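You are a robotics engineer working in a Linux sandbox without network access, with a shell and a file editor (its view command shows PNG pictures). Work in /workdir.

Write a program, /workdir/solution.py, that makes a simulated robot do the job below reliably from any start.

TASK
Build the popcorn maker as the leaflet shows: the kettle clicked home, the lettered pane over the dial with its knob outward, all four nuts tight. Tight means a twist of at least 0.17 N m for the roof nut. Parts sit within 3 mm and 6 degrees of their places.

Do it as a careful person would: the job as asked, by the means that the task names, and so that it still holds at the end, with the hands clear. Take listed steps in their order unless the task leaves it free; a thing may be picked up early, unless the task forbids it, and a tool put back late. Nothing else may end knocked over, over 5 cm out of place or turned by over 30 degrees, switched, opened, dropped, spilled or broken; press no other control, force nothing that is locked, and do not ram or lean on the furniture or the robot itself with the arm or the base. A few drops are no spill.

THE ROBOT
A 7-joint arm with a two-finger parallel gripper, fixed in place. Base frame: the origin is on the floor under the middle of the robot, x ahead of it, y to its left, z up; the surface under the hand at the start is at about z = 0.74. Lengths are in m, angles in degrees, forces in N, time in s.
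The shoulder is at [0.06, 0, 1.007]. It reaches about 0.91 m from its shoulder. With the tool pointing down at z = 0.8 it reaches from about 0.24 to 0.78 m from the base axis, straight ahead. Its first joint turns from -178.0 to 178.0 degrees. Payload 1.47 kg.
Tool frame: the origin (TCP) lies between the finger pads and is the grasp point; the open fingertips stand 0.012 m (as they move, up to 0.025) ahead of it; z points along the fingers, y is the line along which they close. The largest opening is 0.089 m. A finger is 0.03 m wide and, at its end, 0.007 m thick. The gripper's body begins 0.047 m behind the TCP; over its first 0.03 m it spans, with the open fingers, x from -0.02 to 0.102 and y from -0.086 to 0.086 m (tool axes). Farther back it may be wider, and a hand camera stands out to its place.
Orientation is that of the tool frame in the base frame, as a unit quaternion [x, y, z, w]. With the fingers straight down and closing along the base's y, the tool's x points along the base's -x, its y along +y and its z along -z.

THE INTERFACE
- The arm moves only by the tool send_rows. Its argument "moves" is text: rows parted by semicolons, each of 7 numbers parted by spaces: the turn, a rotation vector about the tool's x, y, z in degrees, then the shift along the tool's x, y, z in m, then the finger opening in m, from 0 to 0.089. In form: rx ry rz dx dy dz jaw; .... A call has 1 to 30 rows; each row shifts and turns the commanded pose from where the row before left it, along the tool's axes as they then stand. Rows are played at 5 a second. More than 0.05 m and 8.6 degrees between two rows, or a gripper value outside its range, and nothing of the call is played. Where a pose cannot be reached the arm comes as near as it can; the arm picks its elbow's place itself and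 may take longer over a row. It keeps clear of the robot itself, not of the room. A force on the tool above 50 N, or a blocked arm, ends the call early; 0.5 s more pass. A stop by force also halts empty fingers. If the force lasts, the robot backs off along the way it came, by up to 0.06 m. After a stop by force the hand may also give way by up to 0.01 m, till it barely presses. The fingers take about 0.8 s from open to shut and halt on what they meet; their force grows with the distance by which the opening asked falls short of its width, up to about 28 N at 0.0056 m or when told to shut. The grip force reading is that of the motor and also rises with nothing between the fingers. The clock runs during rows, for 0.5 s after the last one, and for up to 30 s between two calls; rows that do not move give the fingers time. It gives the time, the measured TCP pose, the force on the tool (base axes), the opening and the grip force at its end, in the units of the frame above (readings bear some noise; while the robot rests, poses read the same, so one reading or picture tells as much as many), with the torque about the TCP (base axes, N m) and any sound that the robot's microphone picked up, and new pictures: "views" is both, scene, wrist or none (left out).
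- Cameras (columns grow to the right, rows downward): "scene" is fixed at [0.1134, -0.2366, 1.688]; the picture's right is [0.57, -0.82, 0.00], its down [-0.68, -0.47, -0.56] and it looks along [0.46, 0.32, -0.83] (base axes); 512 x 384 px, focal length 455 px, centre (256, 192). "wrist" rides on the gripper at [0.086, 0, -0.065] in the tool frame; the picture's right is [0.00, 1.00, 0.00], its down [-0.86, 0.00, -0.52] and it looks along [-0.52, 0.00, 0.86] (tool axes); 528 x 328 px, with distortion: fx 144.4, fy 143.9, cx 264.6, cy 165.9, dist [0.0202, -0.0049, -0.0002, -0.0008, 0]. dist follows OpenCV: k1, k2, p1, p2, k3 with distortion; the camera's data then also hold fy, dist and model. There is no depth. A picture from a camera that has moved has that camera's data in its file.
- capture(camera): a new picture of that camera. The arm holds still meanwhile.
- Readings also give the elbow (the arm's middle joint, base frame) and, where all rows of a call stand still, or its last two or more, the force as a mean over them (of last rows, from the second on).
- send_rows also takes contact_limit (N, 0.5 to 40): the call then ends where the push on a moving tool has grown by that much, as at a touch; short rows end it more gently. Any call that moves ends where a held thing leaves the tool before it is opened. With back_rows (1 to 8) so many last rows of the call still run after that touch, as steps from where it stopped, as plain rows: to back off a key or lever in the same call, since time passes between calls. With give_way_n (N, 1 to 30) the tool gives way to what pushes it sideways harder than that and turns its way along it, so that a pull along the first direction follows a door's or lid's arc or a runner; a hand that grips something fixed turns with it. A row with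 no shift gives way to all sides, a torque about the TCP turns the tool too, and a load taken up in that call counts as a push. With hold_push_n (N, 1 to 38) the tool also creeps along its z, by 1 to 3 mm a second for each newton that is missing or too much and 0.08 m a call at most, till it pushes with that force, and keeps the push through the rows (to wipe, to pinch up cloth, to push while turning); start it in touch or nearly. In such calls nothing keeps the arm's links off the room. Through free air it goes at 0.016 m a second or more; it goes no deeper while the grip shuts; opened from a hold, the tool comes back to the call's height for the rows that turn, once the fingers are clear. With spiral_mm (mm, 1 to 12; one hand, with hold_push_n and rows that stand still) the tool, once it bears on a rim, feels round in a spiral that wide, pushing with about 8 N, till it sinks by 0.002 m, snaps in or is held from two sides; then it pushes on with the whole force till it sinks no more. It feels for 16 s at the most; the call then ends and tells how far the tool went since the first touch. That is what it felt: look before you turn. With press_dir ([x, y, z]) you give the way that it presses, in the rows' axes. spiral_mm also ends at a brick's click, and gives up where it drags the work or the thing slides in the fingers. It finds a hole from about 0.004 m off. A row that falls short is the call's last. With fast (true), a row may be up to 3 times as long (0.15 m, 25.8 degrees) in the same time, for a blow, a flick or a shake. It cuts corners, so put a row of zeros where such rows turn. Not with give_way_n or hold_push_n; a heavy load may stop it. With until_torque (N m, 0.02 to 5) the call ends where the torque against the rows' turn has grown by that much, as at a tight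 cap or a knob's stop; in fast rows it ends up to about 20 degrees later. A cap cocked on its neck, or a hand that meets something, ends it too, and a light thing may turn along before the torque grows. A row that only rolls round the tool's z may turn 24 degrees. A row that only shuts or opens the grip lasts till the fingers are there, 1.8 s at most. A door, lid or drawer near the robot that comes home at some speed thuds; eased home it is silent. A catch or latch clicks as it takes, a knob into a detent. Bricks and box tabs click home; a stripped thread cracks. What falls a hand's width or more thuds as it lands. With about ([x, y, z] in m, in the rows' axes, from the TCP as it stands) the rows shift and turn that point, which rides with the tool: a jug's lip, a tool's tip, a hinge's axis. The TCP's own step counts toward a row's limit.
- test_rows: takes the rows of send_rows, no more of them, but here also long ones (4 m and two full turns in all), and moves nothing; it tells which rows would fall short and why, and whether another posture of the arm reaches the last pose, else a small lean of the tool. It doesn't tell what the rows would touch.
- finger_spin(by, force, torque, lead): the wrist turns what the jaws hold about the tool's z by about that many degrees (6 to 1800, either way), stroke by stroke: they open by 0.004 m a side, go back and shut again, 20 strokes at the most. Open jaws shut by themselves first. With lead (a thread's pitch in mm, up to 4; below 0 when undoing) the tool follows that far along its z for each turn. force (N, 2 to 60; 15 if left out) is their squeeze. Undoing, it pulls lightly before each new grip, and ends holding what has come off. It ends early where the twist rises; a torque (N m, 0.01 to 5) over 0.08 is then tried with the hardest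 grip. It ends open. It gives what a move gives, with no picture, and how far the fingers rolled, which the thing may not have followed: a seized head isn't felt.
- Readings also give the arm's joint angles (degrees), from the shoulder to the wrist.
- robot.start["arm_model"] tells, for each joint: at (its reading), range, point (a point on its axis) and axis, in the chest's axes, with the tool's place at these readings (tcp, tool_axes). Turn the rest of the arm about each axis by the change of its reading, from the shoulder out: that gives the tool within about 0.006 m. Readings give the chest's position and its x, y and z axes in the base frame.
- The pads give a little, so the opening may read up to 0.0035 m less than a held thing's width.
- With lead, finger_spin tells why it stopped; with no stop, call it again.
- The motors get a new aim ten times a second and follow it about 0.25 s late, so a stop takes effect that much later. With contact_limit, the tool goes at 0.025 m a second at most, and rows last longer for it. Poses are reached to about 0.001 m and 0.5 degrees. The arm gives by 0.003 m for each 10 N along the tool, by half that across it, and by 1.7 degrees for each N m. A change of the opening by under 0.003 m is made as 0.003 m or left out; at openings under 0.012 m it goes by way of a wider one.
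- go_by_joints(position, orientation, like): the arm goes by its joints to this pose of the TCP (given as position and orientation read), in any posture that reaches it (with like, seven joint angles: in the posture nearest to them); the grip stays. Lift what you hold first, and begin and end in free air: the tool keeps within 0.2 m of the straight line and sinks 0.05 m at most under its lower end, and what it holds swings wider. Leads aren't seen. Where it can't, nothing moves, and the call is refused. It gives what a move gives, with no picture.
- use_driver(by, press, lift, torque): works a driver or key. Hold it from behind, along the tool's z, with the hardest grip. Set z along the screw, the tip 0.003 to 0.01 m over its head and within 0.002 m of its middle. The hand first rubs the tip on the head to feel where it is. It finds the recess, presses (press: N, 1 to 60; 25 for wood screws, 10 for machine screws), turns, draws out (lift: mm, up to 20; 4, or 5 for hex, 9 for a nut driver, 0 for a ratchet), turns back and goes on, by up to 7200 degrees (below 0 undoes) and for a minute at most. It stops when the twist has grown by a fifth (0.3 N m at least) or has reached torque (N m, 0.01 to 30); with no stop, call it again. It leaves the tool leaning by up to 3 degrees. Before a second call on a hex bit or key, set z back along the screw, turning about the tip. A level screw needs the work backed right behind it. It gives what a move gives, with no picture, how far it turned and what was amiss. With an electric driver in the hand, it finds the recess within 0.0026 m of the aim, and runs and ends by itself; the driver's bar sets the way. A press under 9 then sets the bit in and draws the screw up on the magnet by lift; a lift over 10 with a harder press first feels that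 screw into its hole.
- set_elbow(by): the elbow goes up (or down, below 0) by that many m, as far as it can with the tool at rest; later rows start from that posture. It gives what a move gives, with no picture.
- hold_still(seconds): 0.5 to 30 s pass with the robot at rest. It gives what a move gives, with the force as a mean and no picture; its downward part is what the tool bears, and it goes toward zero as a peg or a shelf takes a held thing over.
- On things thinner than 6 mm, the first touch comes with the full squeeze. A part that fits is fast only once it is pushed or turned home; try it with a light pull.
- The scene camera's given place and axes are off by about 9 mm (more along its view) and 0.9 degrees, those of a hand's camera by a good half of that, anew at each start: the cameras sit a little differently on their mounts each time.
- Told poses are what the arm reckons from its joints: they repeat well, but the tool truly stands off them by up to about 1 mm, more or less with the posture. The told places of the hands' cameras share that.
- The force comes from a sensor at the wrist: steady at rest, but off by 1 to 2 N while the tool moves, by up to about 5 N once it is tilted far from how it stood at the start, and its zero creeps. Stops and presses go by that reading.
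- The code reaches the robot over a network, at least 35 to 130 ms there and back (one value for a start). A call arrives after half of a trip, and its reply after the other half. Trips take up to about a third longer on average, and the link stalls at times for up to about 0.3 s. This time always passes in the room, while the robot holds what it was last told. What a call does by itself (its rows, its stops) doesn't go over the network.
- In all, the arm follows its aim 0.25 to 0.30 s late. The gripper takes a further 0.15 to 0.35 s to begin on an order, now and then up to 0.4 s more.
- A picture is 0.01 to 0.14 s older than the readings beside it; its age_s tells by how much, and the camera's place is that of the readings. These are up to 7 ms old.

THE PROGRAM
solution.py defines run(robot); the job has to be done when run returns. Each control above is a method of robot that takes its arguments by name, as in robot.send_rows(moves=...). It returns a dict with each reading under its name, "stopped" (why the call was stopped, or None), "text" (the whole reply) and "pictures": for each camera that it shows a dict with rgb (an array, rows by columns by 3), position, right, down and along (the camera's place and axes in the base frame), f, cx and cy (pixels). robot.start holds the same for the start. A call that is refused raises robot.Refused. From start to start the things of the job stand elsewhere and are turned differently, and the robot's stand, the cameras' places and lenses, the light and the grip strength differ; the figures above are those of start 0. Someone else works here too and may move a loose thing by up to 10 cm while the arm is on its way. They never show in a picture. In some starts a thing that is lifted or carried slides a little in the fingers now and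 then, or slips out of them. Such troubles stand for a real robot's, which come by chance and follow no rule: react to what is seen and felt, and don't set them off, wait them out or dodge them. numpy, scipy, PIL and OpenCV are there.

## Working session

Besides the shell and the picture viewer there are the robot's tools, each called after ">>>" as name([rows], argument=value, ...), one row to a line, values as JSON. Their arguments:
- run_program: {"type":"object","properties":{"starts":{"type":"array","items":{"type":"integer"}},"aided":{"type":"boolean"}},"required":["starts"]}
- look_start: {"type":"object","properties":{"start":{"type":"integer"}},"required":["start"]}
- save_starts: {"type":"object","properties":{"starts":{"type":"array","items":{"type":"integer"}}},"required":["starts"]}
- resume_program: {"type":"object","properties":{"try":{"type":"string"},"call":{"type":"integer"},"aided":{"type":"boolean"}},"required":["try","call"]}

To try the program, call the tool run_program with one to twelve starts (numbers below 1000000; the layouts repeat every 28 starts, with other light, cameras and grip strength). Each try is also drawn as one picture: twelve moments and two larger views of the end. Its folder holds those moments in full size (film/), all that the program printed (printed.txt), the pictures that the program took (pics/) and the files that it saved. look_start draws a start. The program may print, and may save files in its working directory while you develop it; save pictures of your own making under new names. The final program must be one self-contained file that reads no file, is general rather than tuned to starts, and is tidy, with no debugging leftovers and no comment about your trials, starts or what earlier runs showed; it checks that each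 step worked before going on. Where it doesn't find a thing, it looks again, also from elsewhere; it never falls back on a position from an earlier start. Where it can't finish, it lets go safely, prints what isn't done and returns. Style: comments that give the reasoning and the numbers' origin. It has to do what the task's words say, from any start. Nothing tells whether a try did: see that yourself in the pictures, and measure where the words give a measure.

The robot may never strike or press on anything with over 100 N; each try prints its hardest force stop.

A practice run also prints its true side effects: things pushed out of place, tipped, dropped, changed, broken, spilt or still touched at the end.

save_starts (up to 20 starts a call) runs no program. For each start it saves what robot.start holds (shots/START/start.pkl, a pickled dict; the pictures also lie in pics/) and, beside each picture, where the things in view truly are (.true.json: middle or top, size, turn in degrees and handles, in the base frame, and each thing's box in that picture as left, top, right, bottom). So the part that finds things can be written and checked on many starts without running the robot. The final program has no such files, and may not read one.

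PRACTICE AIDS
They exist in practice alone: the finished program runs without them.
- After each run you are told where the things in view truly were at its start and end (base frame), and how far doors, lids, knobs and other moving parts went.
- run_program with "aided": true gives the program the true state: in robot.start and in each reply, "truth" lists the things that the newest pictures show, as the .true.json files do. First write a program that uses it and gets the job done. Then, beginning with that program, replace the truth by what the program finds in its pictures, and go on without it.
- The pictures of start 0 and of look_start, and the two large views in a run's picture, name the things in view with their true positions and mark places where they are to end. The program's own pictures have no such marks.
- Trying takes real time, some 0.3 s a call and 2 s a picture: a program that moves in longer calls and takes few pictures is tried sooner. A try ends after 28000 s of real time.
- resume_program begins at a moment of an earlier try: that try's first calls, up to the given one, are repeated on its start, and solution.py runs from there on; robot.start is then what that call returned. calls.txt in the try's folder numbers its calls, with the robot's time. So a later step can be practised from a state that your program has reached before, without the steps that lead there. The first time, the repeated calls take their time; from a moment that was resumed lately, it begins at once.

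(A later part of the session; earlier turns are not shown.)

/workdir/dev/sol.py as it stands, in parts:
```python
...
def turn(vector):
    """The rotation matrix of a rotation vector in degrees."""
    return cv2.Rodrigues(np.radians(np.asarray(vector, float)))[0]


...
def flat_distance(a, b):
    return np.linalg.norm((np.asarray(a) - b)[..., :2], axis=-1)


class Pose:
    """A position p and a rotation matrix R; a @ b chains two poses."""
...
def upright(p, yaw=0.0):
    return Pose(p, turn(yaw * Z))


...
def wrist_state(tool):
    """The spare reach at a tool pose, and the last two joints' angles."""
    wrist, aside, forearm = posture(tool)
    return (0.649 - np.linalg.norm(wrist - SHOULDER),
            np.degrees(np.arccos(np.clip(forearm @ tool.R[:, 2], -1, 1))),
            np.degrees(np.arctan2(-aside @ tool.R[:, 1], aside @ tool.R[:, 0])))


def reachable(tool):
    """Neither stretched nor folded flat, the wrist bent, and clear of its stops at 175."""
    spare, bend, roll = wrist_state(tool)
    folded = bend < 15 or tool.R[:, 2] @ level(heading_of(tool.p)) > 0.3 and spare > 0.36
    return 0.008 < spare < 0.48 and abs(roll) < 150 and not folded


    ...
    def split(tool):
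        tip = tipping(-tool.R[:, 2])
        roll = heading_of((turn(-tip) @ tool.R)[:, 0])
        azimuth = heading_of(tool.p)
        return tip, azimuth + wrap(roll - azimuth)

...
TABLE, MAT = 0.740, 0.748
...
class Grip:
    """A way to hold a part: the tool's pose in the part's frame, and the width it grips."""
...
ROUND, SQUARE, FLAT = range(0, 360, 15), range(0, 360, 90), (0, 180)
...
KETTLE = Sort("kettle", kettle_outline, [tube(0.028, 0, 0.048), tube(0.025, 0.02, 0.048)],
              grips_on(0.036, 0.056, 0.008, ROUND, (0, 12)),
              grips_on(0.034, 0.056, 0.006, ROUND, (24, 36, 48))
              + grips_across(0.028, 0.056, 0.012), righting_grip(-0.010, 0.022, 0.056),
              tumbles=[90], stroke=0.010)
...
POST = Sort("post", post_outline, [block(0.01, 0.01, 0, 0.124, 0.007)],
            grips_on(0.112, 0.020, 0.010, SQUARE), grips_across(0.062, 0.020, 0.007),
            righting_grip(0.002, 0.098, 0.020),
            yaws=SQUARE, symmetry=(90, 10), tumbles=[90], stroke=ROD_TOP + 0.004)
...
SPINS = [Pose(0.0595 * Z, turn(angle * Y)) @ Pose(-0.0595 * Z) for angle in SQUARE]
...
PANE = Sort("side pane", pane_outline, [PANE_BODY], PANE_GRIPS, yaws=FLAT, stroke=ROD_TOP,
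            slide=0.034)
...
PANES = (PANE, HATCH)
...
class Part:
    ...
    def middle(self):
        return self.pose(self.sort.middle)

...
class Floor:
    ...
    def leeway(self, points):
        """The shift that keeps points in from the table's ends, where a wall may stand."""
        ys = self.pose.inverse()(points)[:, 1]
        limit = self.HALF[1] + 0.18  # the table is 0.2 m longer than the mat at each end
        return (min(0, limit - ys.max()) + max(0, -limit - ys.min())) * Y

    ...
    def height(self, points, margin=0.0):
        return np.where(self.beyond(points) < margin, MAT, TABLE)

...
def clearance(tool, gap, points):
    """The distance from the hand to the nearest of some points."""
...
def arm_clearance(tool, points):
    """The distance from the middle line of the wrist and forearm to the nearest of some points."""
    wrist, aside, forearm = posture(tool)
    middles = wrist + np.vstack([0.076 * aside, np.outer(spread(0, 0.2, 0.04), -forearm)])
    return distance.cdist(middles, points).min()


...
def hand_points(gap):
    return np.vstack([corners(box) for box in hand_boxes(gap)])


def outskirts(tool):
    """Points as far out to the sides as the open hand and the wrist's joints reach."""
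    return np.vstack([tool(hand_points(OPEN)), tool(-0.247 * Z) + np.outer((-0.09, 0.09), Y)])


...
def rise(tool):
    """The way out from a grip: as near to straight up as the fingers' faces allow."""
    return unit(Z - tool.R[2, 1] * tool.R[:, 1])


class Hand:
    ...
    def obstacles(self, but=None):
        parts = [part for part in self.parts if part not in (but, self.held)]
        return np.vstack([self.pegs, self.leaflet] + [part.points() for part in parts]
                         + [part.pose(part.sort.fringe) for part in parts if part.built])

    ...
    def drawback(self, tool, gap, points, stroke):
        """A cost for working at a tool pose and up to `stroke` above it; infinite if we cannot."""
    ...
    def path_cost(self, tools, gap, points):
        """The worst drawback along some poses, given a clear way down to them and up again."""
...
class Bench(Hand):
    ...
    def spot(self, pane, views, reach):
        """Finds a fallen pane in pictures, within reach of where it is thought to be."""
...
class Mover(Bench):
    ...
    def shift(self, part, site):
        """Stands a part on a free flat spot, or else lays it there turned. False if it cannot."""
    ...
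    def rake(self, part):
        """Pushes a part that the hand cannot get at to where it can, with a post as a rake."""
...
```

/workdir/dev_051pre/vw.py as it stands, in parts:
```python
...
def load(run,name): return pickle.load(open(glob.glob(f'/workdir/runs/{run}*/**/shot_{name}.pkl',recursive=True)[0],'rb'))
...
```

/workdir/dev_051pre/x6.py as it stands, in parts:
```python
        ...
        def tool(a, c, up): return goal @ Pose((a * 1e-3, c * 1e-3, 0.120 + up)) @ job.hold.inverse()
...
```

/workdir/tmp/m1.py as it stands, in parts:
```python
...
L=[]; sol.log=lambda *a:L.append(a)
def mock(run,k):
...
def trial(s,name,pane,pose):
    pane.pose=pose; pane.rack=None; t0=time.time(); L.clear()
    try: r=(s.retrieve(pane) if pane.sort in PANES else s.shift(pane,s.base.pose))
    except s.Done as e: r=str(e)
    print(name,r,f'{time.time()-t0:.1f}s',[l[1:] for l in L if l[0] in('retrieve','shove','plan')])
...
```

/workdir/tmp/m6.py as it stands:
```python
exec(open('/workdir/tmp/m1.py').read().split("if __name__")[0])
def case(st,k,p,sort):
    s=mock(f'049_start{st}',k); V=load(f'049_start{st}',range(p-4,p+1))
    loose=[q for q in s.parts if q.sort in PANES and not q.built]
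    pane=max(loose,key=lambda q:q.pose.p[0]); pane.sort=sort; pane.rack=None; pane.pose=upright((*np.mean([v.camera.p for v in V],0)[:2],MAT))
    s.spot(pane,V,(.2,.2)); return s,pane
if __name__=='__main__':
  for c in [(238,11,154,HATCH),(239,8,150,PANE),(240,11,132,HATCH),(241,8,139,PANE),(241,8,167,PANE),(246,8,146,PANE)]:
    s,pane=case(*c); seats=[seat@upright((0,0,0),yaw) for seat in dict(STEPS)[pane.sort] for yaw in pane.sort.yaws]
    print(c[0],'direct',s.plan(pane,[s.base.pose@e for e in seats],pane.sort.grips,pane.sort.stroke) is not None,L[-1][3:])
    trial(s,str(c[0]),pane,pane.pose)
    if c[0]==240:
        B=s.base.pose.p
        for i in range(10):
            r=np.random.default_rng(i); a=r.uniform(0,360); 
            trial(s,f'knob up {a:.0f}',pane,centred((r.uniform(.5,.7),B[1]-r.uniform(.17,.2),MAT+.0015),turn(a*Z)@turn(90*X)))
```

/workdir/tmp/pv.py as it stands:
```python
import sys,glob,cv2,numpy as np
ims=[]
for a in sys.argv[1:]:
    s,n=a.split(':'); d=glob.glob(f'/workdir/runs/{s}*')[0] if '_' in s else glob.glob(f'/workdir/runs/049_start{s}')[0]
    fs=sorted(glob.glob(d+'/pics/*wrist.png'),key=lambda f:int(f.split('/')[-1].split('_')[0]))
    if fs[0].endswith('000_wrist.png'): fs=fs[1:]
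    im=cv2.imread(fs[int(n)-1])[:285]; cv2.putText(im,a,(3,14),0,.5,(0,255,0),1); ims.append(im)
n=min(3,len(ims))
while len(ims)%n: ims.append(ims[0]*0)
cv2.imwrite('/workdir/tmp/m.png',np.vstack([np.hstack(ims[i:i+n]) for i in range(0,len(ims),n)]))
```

```bash
cd /workdir && cat > tmp/k4.py <<'EOF'
exec(open('/workdir/tmp/m1.py').read().split("if __name__")[0])
def lying(c,yaw): return Pose((*c,MAT+.028),turn(yaw*Z)@turn(90*X))@Pose(-.024*Z)
for run,c,yaw in (('050_start253',(.679,-.276),-41),('049_start236',(.728,.235),162)):
    s=mock(run,1); k=[p for p in s.parts if p.sort is KETTLE][0]; print(s.base.pose)
    trial(s,run,k,lying(c,yaw)); 
    for y in range(0,360,45):
        pose=lying(c,y); k.pose=pose; t0=time.time(); L.clear()
        try: r=s.shift(k,s.base.pose)
        except s.Done: r=True
        print('  ',y,r,[round(l[3],1) for l in L if l[0]=='plan'],f'{time.time()-t0:.1f}s',flush=True)
EOF
python3 tmp/k4.py | cut -c1-400
```

```text
<0.6178 -0.0494 0.7980 yaw 5.6 tilt 0.0>
050_start253 False 1.7s [('kettle', <0.6947 -0.2579 0.7760 yaw -41.0 tilt 90.0>, inf, None), ('kettle', <0.6947 -0.2579 0.7760 yaw -41.0 tilt 90.0>, inf, None)]
   0 True [inf, np.float64(3.2)] 1.5s
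   45 True [inf, np.float64(5.5)] 1.2s
   90 False [inf, inf] 0.8s
   135 False [inf, inf] 0.6s
   180 True [inf, np.float64(3.3)] 1.0s
   225 True [np.float64(15.9)] 0.7s
   270 False [inf, inf] 0.7s
   315 False [inf, inf] 0.9s
<0.6273 0.0535 0.7980 yaw -179.4 tilt 0.0>
049_start236 pick 0.5s [('kettle', <0.7206 0.2122 0.7760 yaw 162.0 tilt 90.0>, inf, None), ('kettle', <0.7206 0.2122 0.7760 yaw 162.0 tilt 90.0>, np.float64(2.66), (<0.7292 0.2388 0.7856 yaw 72.0 tilt 180.0>, <0.3972 0.3729 0.7776 yaw 132.8 tilt 180.0>))]
   0 True [inf, np.float64(2.0)] 0.8s
   45 True [inf, np.float64(2.6)] 0.6s
   90 True [inf, np.float64(3.4)] 0.5s
   135 True [inf, np.float64(2.8)] 0.5s
   180 True [inf, np.float64(2.6)] 0.6s
   225 True [np.float64(5.7)] 0.7s
   270 True [np.float64(9.6)] 0.6s
   315 True [inf, np.float64(1.5)] 1.0s
```

```bash
cd /workdir && cat > tmp/k5.py <<'EOF'
exec(open('/workdir/tmp/m1.py').read().split("if __name__")[0])
def lying(c,yaw): return Pose((*c,MAT+.028),turn(yaw*Z)@turn(90*X))@Pose(-.024*Z)
s=mock('050_start253',1); k=[p for p in s.parts if p.sort is KETTLE][0]
print([(p.sort.name,p.middle().round(3)) for p in s.parts if np.linalg.norm(p.middle()[:2]-(.679,-.276))<.2])
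s.seek=lambda sort:[p for p in s.parts if p.sort is POST][0]
for y in (-41,90,135,270):
    k.pose=lying((.679,-.276),y); L.clear(); t0=time.time()
    try: s.rake(k)
    except s.Done: print(y,'ok',L[-1])
    except Failed as e: print(y,e,len(L))
    o=s.obstacles(but=k); print('  nearest',flat_distance(o,k.middle()).min())
    for g in KETTLE.all_grips:
        t=k.pose@g.tool
        if abs(t.R[2,1])<.35 and t.tilt>120 and y==-41: print('     ',t,round(clearance(t,.072,o),4),round(s.drawback(t,.072,o,.05),1))
EOF
python3 tmp/k5.py | cut -c1-600; cat dev/p2_arm.py | sed -n 1,75p
```

```text
[('rack', array([ 0.668, -0.38 ,  0.756])), ('rack', array([ 0.602, -0.379,  0.756])), ('rack', array([ 0.538, -0.38 ,  0.756])), ('rack', array([ 0.733, -0.38 ,  0.756])), ('kettle', array([ 0.734, -0.267,  0.772])), ('lid', array([ 0.611, -0.268,  0.76 ])), ('stirrer', array([ 0.489, -0.238,  0.764])), ('side pane', array([ 0.668, -0.38 ,  0.808])), ('side pane', array([ 0.6  , -0.379,  0.807])), ('lettered pane', array([ 0.536, -0.38 ,  0.807])), ('side pane', array([ 0.733, -0.38 ,  0.808]))]
-41 the hand cannot get at the kettle 0
  nearest 0.03919683944579995
      <0.6659 -0.2946 0.7849 yaw -150.6 tilt 124.6> 0.0 inf
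      <0.6679 -0.2934 0.7872 yaw -144.1 tilt 135.9> 0.0 inf
      <0.6642 -0.2931 0.7852 yaw -131.0 tilt 126.0> 0.0 inf
      <0.6656 -0.2914 0.7876 yaw -131.0 tilt 138.0> 0.0 inf
      <0.6624 -0.2915 0.7849 yaw -111.4 tilt 124.6> 0.0 inf
      <0.6633 -0.2895 0.7872 yaw -117.9 tilt 135.9> 0.0 inf
      <0.6764 -0.2790 0.7856 yaw 49.0 tilt 180.0> 0.0 inf
      <0.6764 -0.2790 0.7856 yaw -131.0 tilt 180.0> 0.0 inf
      <0.6802 -0.2747 0.7883 yaw 49.0 tilt 155.0> 0.0021 inf
      <0.6726 -0.2834 0.7883 yaw 49.0 tilt 155.0> 0.0 inf
      <0.6726 -0.2834 0.7883 yaw -131.0 tilt 155.0> 0.0 inf
      <0.6802 -0.2747 0.7883 yaw -131.0 tilt 155.0> 0.0021 inf
      <0.6714 -0.2848 0.7828 yaw -131.0 tilt 141.0> 0.0 inf
90 the hand cannot get at the kettle 0
  nearest 0.03910919418678696
135 the hand cannot get at the kettle 0
  nearest 0.03913034582182686
270 the hand cannot get at the kettle 0
  nearest 0.03922111493720663
# ---------------------------------------------------------------------------- the arm

SHOULDER = np.array([0.06, 0.0, 1.007])
CAMERA = Pose((0.086, 0.0, -0.065), turn(-31.15 * Y) @ turn(90 * Z))  # in the tool frame
OPEN = 0.089


def tip_length(gap):
    """How far the fingertips stand ahead of the TCP: they swing on links 0.055 m long."""
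    return np.sqrt(0.055 ** 2 - (gap / 2 - 0.009) ** 2) - 0.030


def hand_boxes(gap):
    """Boxes round the hand and wrist in the tool frame, as [box, low or high corner, axis]."""
    tip, half = tip_length(gap), gap / 2
    boxes = [((-0.021, -0.048, -0.077), (0.021, 0.048, -0.047)),  # front of the body
             ((-0.037, -0.050, -0.150), (0.037, 0.050, -0.077)),  # body
             ((-0.048, -0.048, -0.270), (0.048, 0.048, -0.150)),  # wrist
             ((0.069, -0.015, -0.095), (0.103, 0.015, -0.049)),   # camera
             ((0.030, -0.005, -0.125), (0.075, 0.005, -0.075)),   # its stalk
             ((-0.062, -0.018, -0.125), (-0.025, 0.018, -0.081))]  # housing opposite it
    finger = [((-0.015, half, tip - 0.026), (0.015, half + 0.007, tip)),
              ((-0.005, half, tip - 0.026), (0.005, half + 0.014, tip - 0.007)),  # rib on its back
              ((-0.016, half, tip - 0.060), (0.016, half + 0.016, tip - 0.026)),
              ((-0.016, half / 2, -0.060), (0.016, half + 0.032, tip - 0.046)),
              ((-0.012, 0.030, -0.095), (0.012, 0.058 + 0.32 * gap, -0.045))]
    boxes += finger + [((a[0], -b[1], a[2]), (b[0], -a[1], b[2])) for a, b in finger]
    return np.array(boxes)


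def corners(box):
    return np.array(list(itertools.product(*np.transpose(box))))


def posture(tool):
    """With the elbow on top: the wrist's centre, the way from there to the tool's axis, and
    the forearm's direction.

    From the arm's model: upper arm 0.298 m, forearm 0.351 m with its axis 12.75 degrees below
    that line, and the wrist's centre 0.247 m behind the TCP and 0.076 m aside.
    """
    along = tool.R[:, 2]
    flange = tool.p - SHOULDER - 0.247 * along
    forearm = unit(flange)
    for _ in range(3):
        aside = unit(forearm - (forearm @ along) * along)
        wrist = flange - 0.076 * aside
        length = np.linalg.norm(wrist)
        bend = np.arccos(min(1, (length ** 2 + 0.351 ** 2 - 0.298 ** 2) / (2 * length * 0.351)))
        pitch = np.arcsin(wrist[2] / length) - bend - np.radians(12.75)
        forearm = np.cos(pitch) * unit(wrist * (1, 1, 0)) + np.sin(pitch) * Z
    return SHOULDER + wrist, aside, forearm


def wrist_state(tool):
    """The spare reach at a tool pose, and the last two joints' angles."""
    wrist, aside, forearm = posture(tool)
    return (0.649 - np.linalg.norm(wrist - SHOULDER),
            np.degrees(np.arccos(np.clip(forearm @ tool.R[:, 2], -1, 1))),
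            np.degrees(np.arctan2(-aside @ tool.R[:, 1], aside @ tool.R[:, 0])))


def reachable(tool):
    """Neither stretched nor folded flat, the wrist bent, and clear of its stops at 175."""
    spare, bend, roll = wrist_state(tool)
    folded = bend < 15 or tool.R[:, 2] @ level(heading_of(tool.p)) > 0.3 and spare > 0.36
    return 0.008 < spare < 0.48 and abs(roll) < 150 and not folded


def between(a, b, step, turn_step=8.0):
    """Poses on a straight line from a to b; the hand never rolls through its joint's stop."""
    def split(tool):
        tip = tipping(-tool.R[:, 2])
        roll = heading_of((turn(-tip) @ tool.R)[:, 0])
        azimuth = heading_of(tool.p)
```

```bash
cd /workdir && cat tmp/m7.py; for s in 250 252 254 255 256 259; do echo == $s; grep -n "spot\|retrieve\|TRUTH\|=== done 1[01]\|=== done [89]\|MISHAP" runs/050_start$s/log.txt | sed 's/0\.\([0-9]\)/.\1/g' | cut -c1-260 | head -24; done
```

```text
exec(open('/workdir/tmp/m6.py').read().split("if __name__=='__main__':\n  for c")[0])
ac=sol.arm_clearance
for c in [(241,8,139,PANE),(241,8,167,PANE),(238,11,154,HATCH)]:
    s,pane=case(*c); print(pane.pose,pane.pose.R[2],[(p.sort.name[:3],p.pose.p[:2]) for p in s.parts if not p.built and p is not pane]); pose=pane.pose
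    trial(s,'now',pane,pose)
    sol.arm_clearance=lambda *a:1; trial(s,'no arm check',pane,pose); sol.arm_clearance=ac
    sf=s.stand_for; s.stand_for=lambda *a:(0,); trial(s,'no stand',pane,pose); s.stand_for=sf
    parts=s.parts; s.parts=[p for p in parts if p.sort is not NUT]; trial(s,'no nuts',pane,pose); s.parts=parts
== 250
304:[633s c380 p89] === done 8 side pane
312:[658s c396 p92] MISHAP staged drop
314:[663s c400 p92] TRUTH [('side pane', [.72, -.219, .806], 14), ('side pane', [.709, -.23, .807], 5), ('side pane', [.644, -.23, .807], 5), ('hatch pane', [.573, -.23, .807], 5)]
322:[719s c432 p106] spot side pane (array([ .72  , -.2209,  .8064]), <.7336 -.2228 .7485 yaw 9.3 tilt 13.3>) .4100
324:[719s c432 p106] retrieve inf None
328:[735s c439 p109] retrieve inf None
348:[804s c479 p113] === done 9 side pane
350:[821s c490 p118] spot side pane (array([ .72  , -.2196,  .8073]), <.7335 -.2193 .7493 yaw -89.9 tilt 13.1>) .4700
352:[821s c490 p118] retrieve inf None
356:[834s c497 p121] retrieve inf None
357:[834s c497 p121] MISHAP the side pane cannot be taken so that it fits
== 252
296:[591s c351 p79] === done 8 side pane
320:[665s c392 p83] === done 9 side pane
363:[794s c477 p89] === done 10 side pane
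371:[825s c493 p92] MISHAP staged drop
373:[829s c497 p92] TRUTH [('side pane', [.629, .021, .857], 0), ('side pane', [.629, .15, .857], 0), ('side pane', [.618, -.005, .804], 90), ('hatch pane', [.523, -.23, .807], 5)]
377:[863s c515 p100] spot side pane (array([.6255, .0087, .8563]), <.6805 .0074 .8338 yaw 176.4 tilt 67.8>) .1600
445:[993s c592 p131] spot side pane (array([.6191, .0039, .8017]), <.6771 .0168 .7993 yaw 95.7 tilt 87.6>) .3100
450:[1040s c614 p139] spot side pane (array([ .6201, -.005 ,  .8065]), <.5607 -.0087 .8058 yaw -84.1 tilt 89.3>) .3100
451:[1040s c614 p139] MISHAP no side pane was found
579:[1256s c738 p187] spot side pane (array([ .6203, -.0025,  .8049]), <.5611 -.0087 .8044 yaw -82.4 tilt 89.5>) .3300
584:[1302s c760 p195] spot side pane (array([ .6199, -.0052,  .8063]), <.5605 -.0089 .8057 yaw -84.6 tilt 89.5>) .3300
586:[1302s c760 p195] retrieve inf None
587:[1302s c760 p195] MISHAP the side pane cannot be taken so that it fits
== 254
289:[591s c330 p75] === done 8 side pane
297:[618s c345 p78] MISHAP staged drop
299:[623s c349 p78] TRUTH [('side pane', [.718, -.219, .749], 90), ('side pane', [.659, -.38, .807], 5), ('side pane', [.594, -.38, .807], 5), ('hatch pane', [.523, -.38, .807], 5)]
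307:[681s c381 p92] spot side pane (array([ .7181, -.2184,  .7481]), <.7217 -.1590 .7479 yaw 176.5 tilt 89.9>) .6100
309:[707s c392 p97] spot side pane (array([ .7181, -.2185,  .748 ]), <.7145 -.2779 .7479 yaw -3.5 tilt 89.9>) .6600
311:[707s c392 p97] retrieve inf None
332:[785s c430 p101] === done 9 side pane
334:[809s c441 p106] spot side pane (array([ .7181, -.2185,  .7481]), <.7146 -.2779 .7479 yaw -3.5 tilt 89.8>) .6800
336:[809s c441 p106] retrieve inf None
344:[840s c456 p109] MISHAP staged drop
346:[844s c460 p109] TRUTH [('side pane', [.718, -.219, .749], 90), ('side pane', [.627, .009, .857], 0), ('side pane', [.548, -.378, .804], 22), ('hatch pane', [.522, -.38, .807], 5)]
348:[868s c471 p114] spot side pane (array([ .7182, -.2189,  .7481]), <.7145 -.2783 .7476 yaw -3.5 tilt 89.4>) .6800
350:[868s c471 p114] retrieve inf None
354:[905s c489 p122] spot side pane (array([ .5482, -.3778,  .8024]), <.5693 -.3779 .7468 yaw 89.5 tilt 2.7>) .4800
356:[934s c501 p127] spot side pane (array([ .5482, -.3778,  .8032]), <.5697 -.3782 .7477 yaw 89.6 tilt 21.1>) .5100
358:[934s c501 p127] retrieve inf None
359:[934s c501 p127] MISHAP the side pane cannot be taken so that it fits
== 255
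305:[643s c377 p87] === done 8 side pane
330:[727s c429 p91] === done 9 side pane
355:[812s c481 p95] === done 10 side pane
363:[839s c496 p98] MISHAP staged drop
365:[844s c500 p98] TRUTH [('side pane', [.629, -.028, .857], 0), ('side pane', [.628, .102, .857], 0), ('side pane', [.596, -.269, .765], 90), ('hatch pane', [.523, -.28, .807], 5)]
369:[875s c518 p106] spot side pane (array([ .5958, -.2693,  .764 ]), <.5363 -.2701 .7634 yaw -89.2 tilt 89.4>) .7000
371:[902s c529 p111] spot side pane (array([ .596 , -.2693,  .7644]), <.5365 -.2700 .7642 yaw -89.3 tilt 89.8>) .7500
373:[902s c529 p111] retrieve 13.4100 ('scoop', <.5668 -.3336 .7652 yaw .7 tilt 9.8>, array([.03 , 0.   , .119]), (np.float64(.03442222010113172),))
376:[933s c541 p112] MISHAP the fingers missed the side pane
430:[999s c574 p125] spot side pane (array([ .5962, -.2585,  .7644]), <.5367 -.2583 .7636 yaw -9.2 tilt 89.2>) .7200
432:[999s c574 p125] retrieve inf None
433:[999s c574 p125] MISHAP the side pane cannot be taken so that it fits
== 256
303:[590s c341 p77] === done 8 side pane
311:[617s c356 p80] MISHAP staged drop
313:[622s c360 p80] TRUTH [('side pane', [.386, -.259, .741], 90), ('side pane', [.668, -.28, .807], 5), ('side pane', [.603, -.28, .807], 5), ('hatch pane', [.523, -.28, .807], 5)]
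321:[677s c392 p94] spot side pane (array([ .3837, -.2577,  .7392]), <.3559 -.2051 .7374 yaw -152.2 tilt 88.2>) .5500
324:[707s c406 p99] spot side pane (array([ .3849, -.2582,  .7395]), <.3584 -.2049 .7390 yaw -153.6 tilt 89.5>) .5900
326:[707s c406 p99] retrieve inf None
360:[824s c469 p105] === done 9 side pane
363:[850s c483 p110] spot side pane (array([ .3854, -.2594,  .7394]), <.4124 -.3124 .7389 yaw 26.9 tilt 89.5>) .6000
365:[850s c483 p110] retrieve inf None
373:[883s c498 p113] MISHAP staged drop
375:[887s c502 p113] TRUTH [('side pane', [.386, -.259, .741], 90), ('side pane', [.63, -.024, .857], 0), ('side pane', [.619, -.073, .801], 28), ('hatch pane', [.523, -.28, .807], 5)]
379:[921s c521 p121] spot side pane (array([ .6164, -.0781,  .8202]), <.6197 -.1018 .7658 yaw 23.5 tilt 23.7>) .2400
382:[950s c535 p126] spot side pane (array([ .3846, -.2595,  .7399]), <.4114 -.3126 .7388 yaw 26.8 tilt 89.0>) .5600
384:[950s c535 p126] retrieve inf None
452:[1081s c612 p157] spot side pane (array([ .6188, -.0732,  .7998]), <.6291 -.0975 .7465 yaw 21.1 tilt 26.4>) .4000
457:[1129s c634 p165] spot side pane (array([ .6183, -.0733,  .8011]), <.6284 -.0980 .7479 yaw -157.9 tilt 26.6>) .5200
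459:[1129s c634 p165] retrieve inf None
460:[1129s c634 p165] MISHAP the side pane cannot be taken so that it fits
== 259
173:[315s c155 p46] MISHAP a part slipped out of the fingers
462:[953s c506 p119] === done 8 side pane
485:[1029s c547 p123] === done 9 side pane
493:[1056s c564 p126] MISHAP staged drop
495:[1061s c568 p126] TRUTH [('side pane', [.591, .044, .857], 0), ('side pane', [.628, -.169, .81], 38), ('side pane', [.594, -.18, .807], 5), ('hatch pane', [.523, -.18, .807], 5)]
501:[1108s c593 p137] spot side pane (array([ .6297, -.169 ,  .8069]), <.6666 -.1676 .7603 yaw 9.7 tilt 38.3>) .7400
503:[1108s c593 p137] retrieve inf None
507:[1124s c600 p140] retrieve inf None
508:[1124s c600 p140] MISHAP the side pane cannot be taken so that it fits
```

```bash
cd /workdir && sed -n 372,378p runs/050_start255/log.txt | cut -c1-250; grep -n "^53[0-9]\|^54[01]" runs/050_start255/calls.txt | cut -c1-200; python3 tmp/pv.py 050_start255:109 050_start255:112 050_start255:123 050_start252:192 050_start256:163 050_start259:135
```

```text
[902s c529 p111] plan side pane <0.5365 -0.2700 0.7642 yaw -89.3 tilt 89.8> inf None
[902s c529 p111] retrieve 13.4100 ('scoop', <0.5668 -0.3336 0.7652 yaw 0.7 tilt 90.8>, array([0.03 , 0.   , 0.119]), (np.float64(0.03442222010113172),))
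[918s c531 p111]   alight -1.1000
[933s c541 p112]   grip 0 -> 0.0000 22.5000 [-0.3  0.4 -0.6]
[933s c541 p112] MISHAP the fingers missed the side pane
[934s c542 p112]   grip 0.0080 -> 0.0080 0.1000 [-0.2  0.5 -0.6]
[942s c547 p112] go_by_joints {'position': [0.46, 0.2, 1.04], 'orientation': [0.9961946980917454, 0.0, 0.08715574274765815, 0.0], 'like': [26.56505117707799, -10.0, 0.0, 120.0, 0.0, 63.22466038200762, 30.6109560038817]} <0.4597 0.1999 1.0391 yaw 0.2 
530:530 914.7 s send_rows
531:531 918.2 s send_rows
532:532 919.8 s send_rows
533:533 921.4 s send_rows
534:534 923.1 s send_rows
535:535 924.7 s send_rows
536:536 926.4 s send_rows
537:537 928.0 s send_rows
538:538 929.7 s send_rows
539:539 930.9 s send_rows
540:540 931.0 s capture
541:541 932.9 s send_rows
```

View /workdir/tmp/m.png

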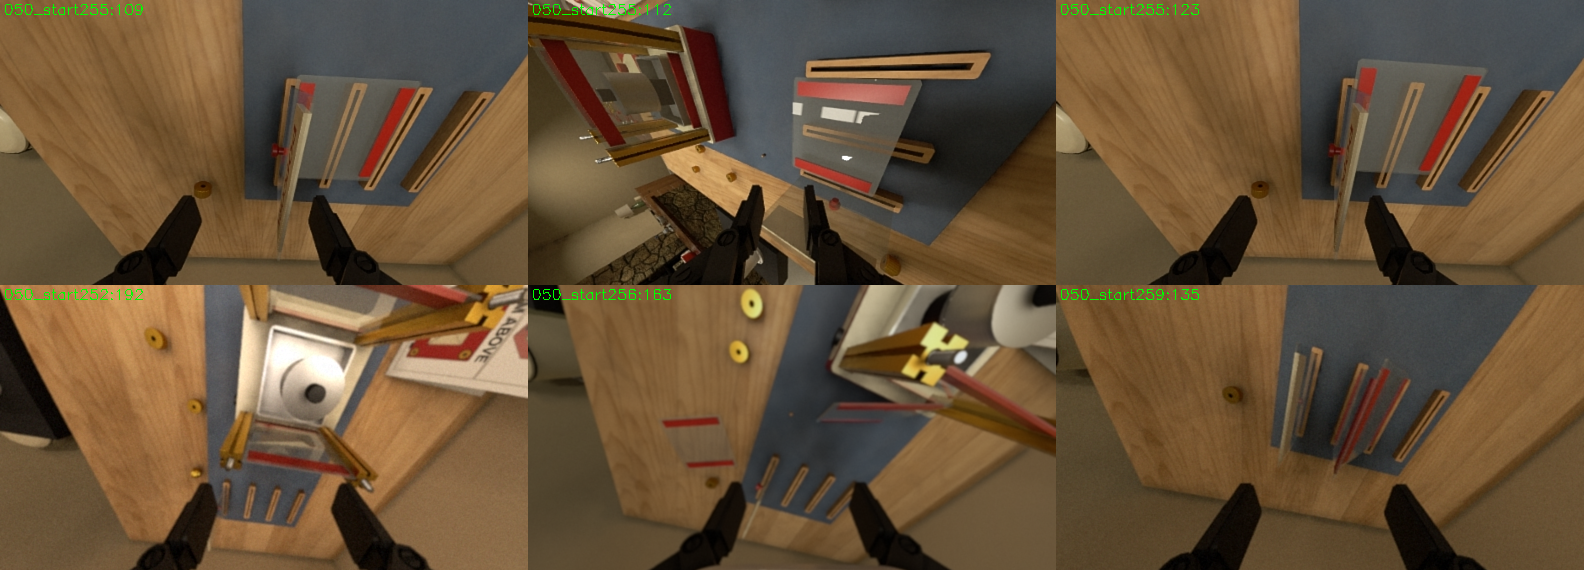

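```bash
cd /workdir && cat > tmp/m9.py <<'EOF'
exec(open('/workdir/tmp/m1.py').read().split("if __name__")[0])
def case(st,k,p,c,drop,run='050',sort=PANE):
    s=mock(f'{run}_start{st}',k); V=load(f'{run}_start{st}',range(p-4,p+1))
    loose=sorted([q for q in s.parts if q.sort is sort and not q.built],key=lambda q:-q.pose.p[0])
    for q in loose[:drop-1]: s.parts.remove(q)
    pane=loose[drop-1]; pane.rack=None; pane.pose=upright((*c,MAT))
    sc=s.spot(pane,V,(.1,.1)); return s,pane,sc
CASES=[(250,8,106,(.72,-.22),1),(252,10,195,(.62,0),1),(254,9,127,(.548,-.378),2),(256,9,165,(.62,-.07),2),(259,9,137,(.63,-.17),1),(255,10,111,(.6,-.27),1),(255,10,125,(.6,-.26),1)]
if __name__=='__main__':
  out=[]
  for c in CASES:
    s,pane,sc=case(*c); print(c[0],round(sc,2),pane.middle().round(4),pane.pose.R[2].round(2),[(q.sort.name[:3],q.middle().round(3)) for q in s.parts if q.sort in PANES and q is not pane and not q.built])
    out.append((c,pane.pose.p,pane.pose.R))
  pickle.dump(out,open('tmp/m9.pkl','wb'))
EOF
python3 tmp/m9.py; cat > tmp/m10.py <<'EOF'
exec(open('/workdir/tmp/m1.py').read().split("if __name__")[0])
def cases():
  for (st,k,p,c,drop),pp,R in pickle.load(open('/workdir/tmp/m9.pkl','rb')):
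    s=mock(f'050_start{st}',k)
    loose=sorted([q for q in s.parts if q.sort is PANE and not q.built],key=lambda q:-q.pose.p[0])
    for q in loose[:drop-1]: s.parts.remove(q)
    yield st,s,loose[drop-1],Pose(pp,R)
if __name__=='__main__':
  sol.CORNER_GRIPS+= [Grip((along,0,.119),.003,d,yaw,lean) for along in(0,-.03,.03) for lean in(-45,45) for yaw in FLAT for d in (.020,.010)]+[Grip((along,0,.119),.003,.02,yaw,0) for along in(-.05,.05,-.065,.065) for yaw in FLAT]
  for st,s,pane,pose in cases():
    trial(s,st,pane,pose)
EOF
python3 tmp/m10.py
```

```text
250 0.34 [ 0.7178 -0.2201  0.8073] [-0.    0.24  0.97] [('sid', array([ 0.647, -0.23 ,  0.808])), ('sid', array([ 0.712, -0.231,  0.808])), ('let', array([ 0.58 , -0.231,  0.807]))]
252 0.35 [ 0.6198 -0.0045  0.8055] [ 0.96 -0.29  0.  ] [('let', array([ 0.531, -0.23 ,  0.807]))]
254 0.5 [ 0.5491 -0.3781  0.8056] [-0.01 -0.35  0.94] [('let', array([ 0.529, -0.38 ,  0.807]))]
256 0.51 [ 0.6194 -0.0727  0.8043] [0.03 0.45 0.89] [('let', array([ 0.528, -0.279,  0.807]))]
259 0.65 [ 0.6296 -0.169   0.807 ] [-0.02  0.62  0.79] [('sid', array([ 0.598, -0.18 ,  0.807])), ('let', array([ 0.532, -0.181,  0.807]))]
255 0.7 [ 0.5967 -0.2693  0.7661] [-0.   -1.    0.01] [('let', array([ 0.531, -0.28 ,  0.807]))]
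255 0.7 [ 0.5964 -0.2586  0.764 ] [ 0.01 -1.    0.  ] [('let', array([ 0.531, -0.28 ,  0.807]))]
250 False 0.5s [(inf, None)]
252 False 1.5s [(inf, None)]
254 False 1.0s [(inf, None)]
256 scoop 1.5s [(np.float64(12.42), ('scoop', <0.5560 -0.0835 0.8346 yaw 64.9 tilt 113.8>, array([-0.03 ,  0.   ,  0.119]), (np.float64(0.03442222010113172),)))]
259 False 0.6s [(inf, None)]
255 False 0.4s [(inf, None)]
255 False 0.4s [(inf, None)]
```

```bash
cd /workdir && cat > tmp/m11.py <<'EOF'
exec(open('/workdir/tmp/m10.py').read().split("if __name__=='__main__':\n  sol")[0])
import collections
def why(s,tool,gap,o,w=.003):
    if tool.tilt<120: return 'tilt'
    if clearance(tool,w,o)<.001: return 'shut'
    if clearance(tool,gap,o)<.001: return 'open'
    if not(reachable(tool) and reachable(tool+.03*Z)): return 'reach'
    if s.floor.leeway(outskirts(tool)).any(): return 'wall'
    if tool.tilt<145 and arm_clearance(tool,o)<.075: return 'arm'
    h=tool(hand_points(gap))
    if (h[:,2]-s.floor.height(h,.002)).min()<.0004: return 'floor'
    if s.path_cost([tool+.045*rise(tool),tool],gap,o)==np.inf: return 'path'
    return 'ok'
G=[(a,l,d,y) for a in(0,-.02,.02,-.04,.04,-.05,.05,-.065,.065) for l in(0,-25,25,-45,45,-60,60) for d in(.02,.01) for y in FLAT]
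for st,s,pane,pose in cases():
    pane.pose=pose; pane.rack=None; o=s.obstacles(but=pane); o=o[flat_distance(o,pane.middle())<.4]
    for gap in (.019,.010):
        C=collections.Counter(); ok=[]
        for i,spin in enumerate(SPINS):
            for a,l,d,y in G:
                t=pose@spin@Grip((a,0,.119),.003,d,y,l).tool; w=why(s,t,gap,o); C[w]+=1
                if w=='ok': ok.append((round(float(s.path_cost([t+.045*rise(t),t],gap,o)),1),i,a,l,d,y,round(t.tilt)))
        print(st,gap,dict(C),sorted(ok)[:5],flush=True)
EOF
python3 tmp/m11.py; grep -n "def rise" -A8 dev/p*.py
```

```text
250 0.019 {'shut': 319, 'tilt': 684, 'ok': 4, 'open': 1} [(4.8, 0, -0.065, 0, 0.01, 0, 166), (4.8, 0, -0.065, 0, 0.02, 0, 166), (5.5, 0, -0.065, 0, 0.01, 180, 166), (5.5, 0, -0.065, 0, 0.02, 180, 166)]
250 0.01 {'shut': 319, 'tilt': 684, 'ok': 4, 'open': 1} [(4.8, 0, -0.065, 0, 0.01, 0, 166), (4.8, 0, -0.065, 0, 0.02, 0, 166), (5.5, 0, -0.065, 0, 0.01, 180, 166), (5.5, 0, -0.065, 0, 0.02, 180, 166)]
252 0.019 {'tilt': 684, 'shut': 321, 'open': 3} []
252 0.01 {'tilt': 684, 'shut': 321, 'open': 1, 'floor': 2} []
254 0.019 {'shut': 306, 'tilt': 684, 'open': 16, 'reach': 2} []
254 0.01 {'shut': 306, 'tilt': 684, 'reach': 7, 'path': 2, 'open': 8, 'floor': 1} []
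256 0.019 {'shut': 256, 'tilt': 684, 'open': 4, 'reach': 56, 'path': 2, 'floor': 6} []
256 0.01 {'shut': 256, 'tilt': 684, 'open': 4, 'reach': 56, 'path': 3, 'floor': 5} []
259 0.019 {'shut': 313, 'tilt': 684, 'reach': 5, 'wall': 1, 'arm': 3, 'path': 2} []
259 0.01 {'shut': 313, 'tilt': 684, 'reach': 5, 'wall': 1, 'arm': 3, 'path': 2} []
255 0.019 {'tilt': 1008} []
255 0.01 {'tilt': 1008} []
255 0.019 {'tilt': 1008} []
255 0.01 {'tilt': 1008} []
dev/p6_hand.py:44:def rise(tool):
dev/p6_hand.py-45-    """The way out from a grip: as near to straight up as the fingers' faces allow."""
dev/p6_hand.py-46-    return unit(Z - tool.R[2, 1] * tool.R[:, 1])
dev/p6_hand.py-47-
dev/p6_hand.py-48-
dev/p6_hand.py-49-class Hand:
dev/p6_hand.py-50-    """Moves among the parts, picks them up, carries them and sets them down."""
dev/p6_hand.py-51-
dev/p6_hand.py-52-    def __init__(self, robot):
```

```bash
cd /workdir && cat > tmp/m12.py <<'EOF'
src=open('/workdir/tmp/m11.py').read().split("for st,s,pane,pose")[0]; exec(src)
for st,s,pane,pose in cases():
    if st==255: break
    pane.pose=pose; pane.rack=None; o=s.obstacles(but=pane); o=o[flat_distance(o,pane.middle())<.4]; print(st,s.base.pose,s.leaflet.min(0),s.leaflet.max(0)); n=0
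    for i,spin in enumerate(SPINS):
        for a,l,d,y in G:
            t=pose@spin@Grip((a,0,.119),.003,d,y,l).tool; w=why(s,t,.011,o)
            if w not in('tilt','shut','open') and (st!=256 or w!='reach' or (n:=n+1)%8==0): print('  ',w,i,a,l,d,y,t,t.R[:,2].round(2),np.round(wrist_state(t),2),round(arm_clearance(t,o),3),[round(clearance(t+z*Z,.011,o),3) for z in (0,.03,.06,.1)],round(clearance(t+.045*rise(t),.011,o),3))
EOF
python3 tmp/m12.py | sed 's/0\.\([0-9]\)/.\1/g; s/np.float64//g'
```

```text
250 <.6291 .0402 .7980 yaw 97.8 tilt .0> [.8384 .0934 .74  ] [.9684 .5494 1.    ]
   ok 0 -.065 0 .02 0 <.7018 -.1553 .8695 yaw -89.7 tilt 165.8> [ .24  0.   -.97] [ .11 41.39 71.53] .188 [(.002), (.01), (.058), .03] .025
   ok 0 -.065 0 .02 180 <.7018 -.1553 .8695 yaw 9.3 tilt 165.8> [ .24  0.   -.97] [   .11   41.39 -108.47] .188 [(.002), (.01), (.058), (.101)] .025
   ok 0 -.065 0 .01 0 <.6993 -.1553 .8792 yaw -89.7 tilt 165.8> [ .24  0.   -.97] [ .11 42.36 71.58] .196 [(.002), (.019), (.063), .03] .035
   ok 0 -.065 0 .01 180 <.6993 -.1553 .8792 yaw 9.3 tilt 165.8> [ .24  0.   -.97] [   .11   42.36 -108.42] .196 [(.002), (.019), (.063), (.11)] .035
252 <.6285 .0860 .7980 yaw 179.7 tilt .0> [.7815 .1097 .74  ] [.9115 .5697 1.    ]
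   floor 0 -.05 45 .01 180 <.5513 -.0223 .7675 yaw -158.6 tilt 132.6> [ .72 -.15 -.68] [  .29  23.26 -36.84] .154 [(.001), (.004), (.007), (.008)] .0
   floor 0 -.065 45 .01 180 <.5516 -.0267 .7532 yaw -158.6 tilt 132.6> [ .72 -.15 -.68] [  .29  25.13 -34.3 ] .147 [(.002), (.002), (.008), (.009)] .0
254 <.6272 -.0557 .7980 yaw -179.8 tilt .0> [ .7792 -.0412  .74  ] [.9092 .4108 1.    ]
   floor 1 .04 60 .01 0 <.5590 -.3116 .7795 yaw 78.3 tilt 144.0> [ .3  -.51 -.81] [  .23  16.17 -56.13] .107 [(.003), (.005), (.007), (.018)] .0
   reach 3 -.02 -45 .01 0 <.5522 -.4479 .7969 yaw 108.9 tilt 131.8> [ .25  .7  -.67] [  -.04  105.89 -153.71] .2 [(.001), (.001), (.004), (.019)] .0
   reach 3 -.02 45 .01 180 <.5522 -.4479 .7969 yaw -71.1 tilt 131.8> [ .25  .7  -.67] [ -.04 105.89  26.29] .2 [(.001), (.001), (.004), (.019)] .0
   reach 3 -.04 45 .01 180 <.5592 -.4481 .7782 yaw -71.1 tilt 131.8> [ .25  .7  -.67] [ -.04 104.4   25.72] .184 [(.003), (.006), (.009), (.018)] .0
   path 3 -.04 60 .01 180 <.5584 -.4450 .7803 yaw -78.9 tilt 144.6> [ .3   .49 -.81] [ .01 82.   22.76] .172 [(.001), (.003), (.004), (.017)] .0
   reach 3 -.05 45 .01 180 <.5627 -.4481 .7688 yaw -71.1 tilt 131.8> [ .25  .7  -.67] [ -.05 103.66  25.45] .177 [(.002), (.009), (.012), (.016)] .0
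256 <.6284 .0399 .7980 yaw -179.3 tilt .0> [.7789 .0775 .74  ] [.9089 .5375 1.    ]
   reach 0 .065 25 .01 180 <.5430 -.0692 .8713 yaw 34.2 tilt 145.3> [ .52 -.22 -.82] [  .35   9.64 -13.84] .208 [(.008), (.01), (.014), (.035)] .002
   reach 1 0 60 .01 0 <.5559 -.0929 .8174 yaw -143.2 tilt 142.0> [ .59 -.18 -.79] [   .32   14.44 -156.33] .173 [(.005), (.014), (.019), (.02)] .012
   path 1 .02 45 .02 0 <.5640 -.1038 .7911 yaw -133.9 tilt 13.7> [ .76 -.03 -.65] [  .28  21.39 -18.51] .162 [(.021), (.029), (.029), (.029)] .021
   path 1 .02 45 .01 0 <.5564 -.1035 .7976 yaw -133.9 tilt 13.7> [ .76 -.03 -.65] [  .28  21.07 -17.67] .171 [(.024), (.033), (.033), (.033)] .023
   reach 1 -.04 45 .01 0 <.5475 -.0781 .8512 yaw -133.9 tilt 13.7> [ .76 -.03 -.65] [  .3   13.15 -1.61] .207 [(.017), (.017), (.017), (.029)] .005
   floor 1 .04 45 .02 0 <.5670 -.1123 .7732 yaw -133.9 tilt 13.7> [ .76 -.03 -.65] [  .27  23.65 -19.87] .153 [(.021), (.031), (.032), (.037)] .023
   path 1 .04 45 .01 0 <.5594 -.1120 .7797 yaw -133.9 tilt 13.7> [ .76 -.03 -.65] [  .28  23.42 -19.22] .162 [(.021), (.035), (.037), (.039)] .029
   reach 1 -.05 -45 .01 180 <.5461 -.0739 .8601 yaw 46.1 tilt 13.7> [ .76 -.03 -.65] [  .3   11.76 171.27] .214 [(.014), (.014), (.014), (.031)] .002
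   floor 1 .05 45 .02 0 <.5685 -.1165 .7642 yaw -133.9 tilt 13.7> [ .76 -.03 -.65] [  .27  24.72 -2.48] .15 [(.014), (.032), (.034), (.039)] .021
   floor 1 .05 45 .01 0 <.5609 -.1162 .7708 yaw -133.9 tilt 13.7> [ .76 -.03 -.65] [  .28  24.53 -19.91] .159 [(.014), (.033), (.04), (.042)] .029
   reach 1 .05 -60 .02 180 <.5692 -.1159 .7649 yaw 36.8 tilt 142.0> [ .59 -.18 -.79] [  .23   5.85 104.33] .142 [(.002), (.002), (.007), (.022)] .0
   reach 1 -.065 -60 .01 180 <.5463 -.0654 .8755 yaw 36.8 tilt 142.0> [ .59 -.18 -.79] [  .36  11.58 -16.32] .215 [(.006), (.006), (.013), (.034)] .0
   floor 1 .065 45 .02 0 <.5707 -.1229 .7508 yaw -133.9 tilt 13.7> [ .76 -.03 -.65] [  .26  26.23 -21.32] .146 [(.003), (.022), (.039), (.042)] .021
   floor 1 .065 45 .01 0 <.5631 -.1226 .7574 yaw -133.9 tilt 13.7> [ .76 -.03 -.65] [  .27  26.11 -2.85] .154 [(.003), (.022), (.043), (.047)] .025
   reach 1 .065 60 .01 0 <.5655 -.1204 .7593 yaw -143.2 tilt 142.0> [ .59 -.18 -.79] [  .23   6.06 -67.26] .145 [(.013), (.02), (.02), (.027)] .007
259 <.5993 .1100 .7980 yaw 174.0 tilt .0> [.7848 .1349 .74  ] [.9148 .5969 1.    ]
   reach 1 .02 -45 .01 180 <.6365 -.2385 .7979 yaw 122.9 tilt 122.7> [ .43  .72 -.54] [   .08   74.59 -177.25] .168 [(.005), (.004), (.004), (.024)] .0
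   wall 1 .02 45 .01 0 <.6365 -.2385 .7979 yaw -57.1 tilt 122.7> [ .43  .72 -.54] [ .08 74.59  2.75] .168 [(.005), (.004), (.004), (.024)] .0
   reach 3 0 -60 .02 0 <.6265 -.1074 .8114 yaw -108.8 tilt 133.7> [ .54 -.48 -.69] [  .24  25.14 178.08] .073 [(.005), (.006), (.007), (.033)] .0
   reach 3 0 -60 .01 0 <.6211 -.1026 .8183 yaw -108.8 tilt 133.7> [ .54 -.48 -.69] [  .24  25.32 177.47] .078 [(.006), (.007), (.008), (.035)] .0
   arm 3 0 60 .02 180 <.6265 -.1074 .8114 yaw 71.2 tilt 133.7> [ .54 -.48 -.69] [ .24 25.14 -1.92] .073 [(.005), (.006), (.007), (.02)] .0
   path 3 0 60 .01 180 <.6211 -.1026 .8183 yaw 71.2 tilt 133.7> [ .54 -.48 -.69] [ .24 25.32 -2.53] .078 [(.006), (.007), (.008), (.02)] .0
   reach 3 -.02 -60 .01 0 <.6335 -.1021 .8026 yaw -108.8 tilt 133.7> [ .54 -.48 -.69] [  .23  25.7  179.14] .061 [(.002), (.013), (.015), (.034)] .003
   arm 3 -.02 60 .02 180 <.6389 -.1069 .7957 yaw 71.2 tilt 133.7> [ .54 -.48 -.69] [ .22 25.51 -.41] .057 [(.002), (.011), (.011), (.011)] .002
   arm 3 -.02 60 .01 180 <.6335 -.1021 .8026 yaw 71.2 tilt 133.7> [ .54 -.48 -.69] [ .23 25.7  -.86] .061 [(.002), (.008), (.008), (.011)] .003
   reach 3 .02 -60 .01 0 <.6087 -.1031 .8340 yaw -108.8 tilt 133.7> [ .54 -.48 -.69] [  .26  24.91 175.41] .097 [(.003), (.004), (.01), (.044)] .0
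   path 3 .02 60 .01 180 <.6087 -.1031 .8340 yaw 71.2 tilt 133.7> [ .54 -.48 -.69] [ .26 24.91 -4.59] .097 [(.003), (.004), (.01), (.032)] .0
```

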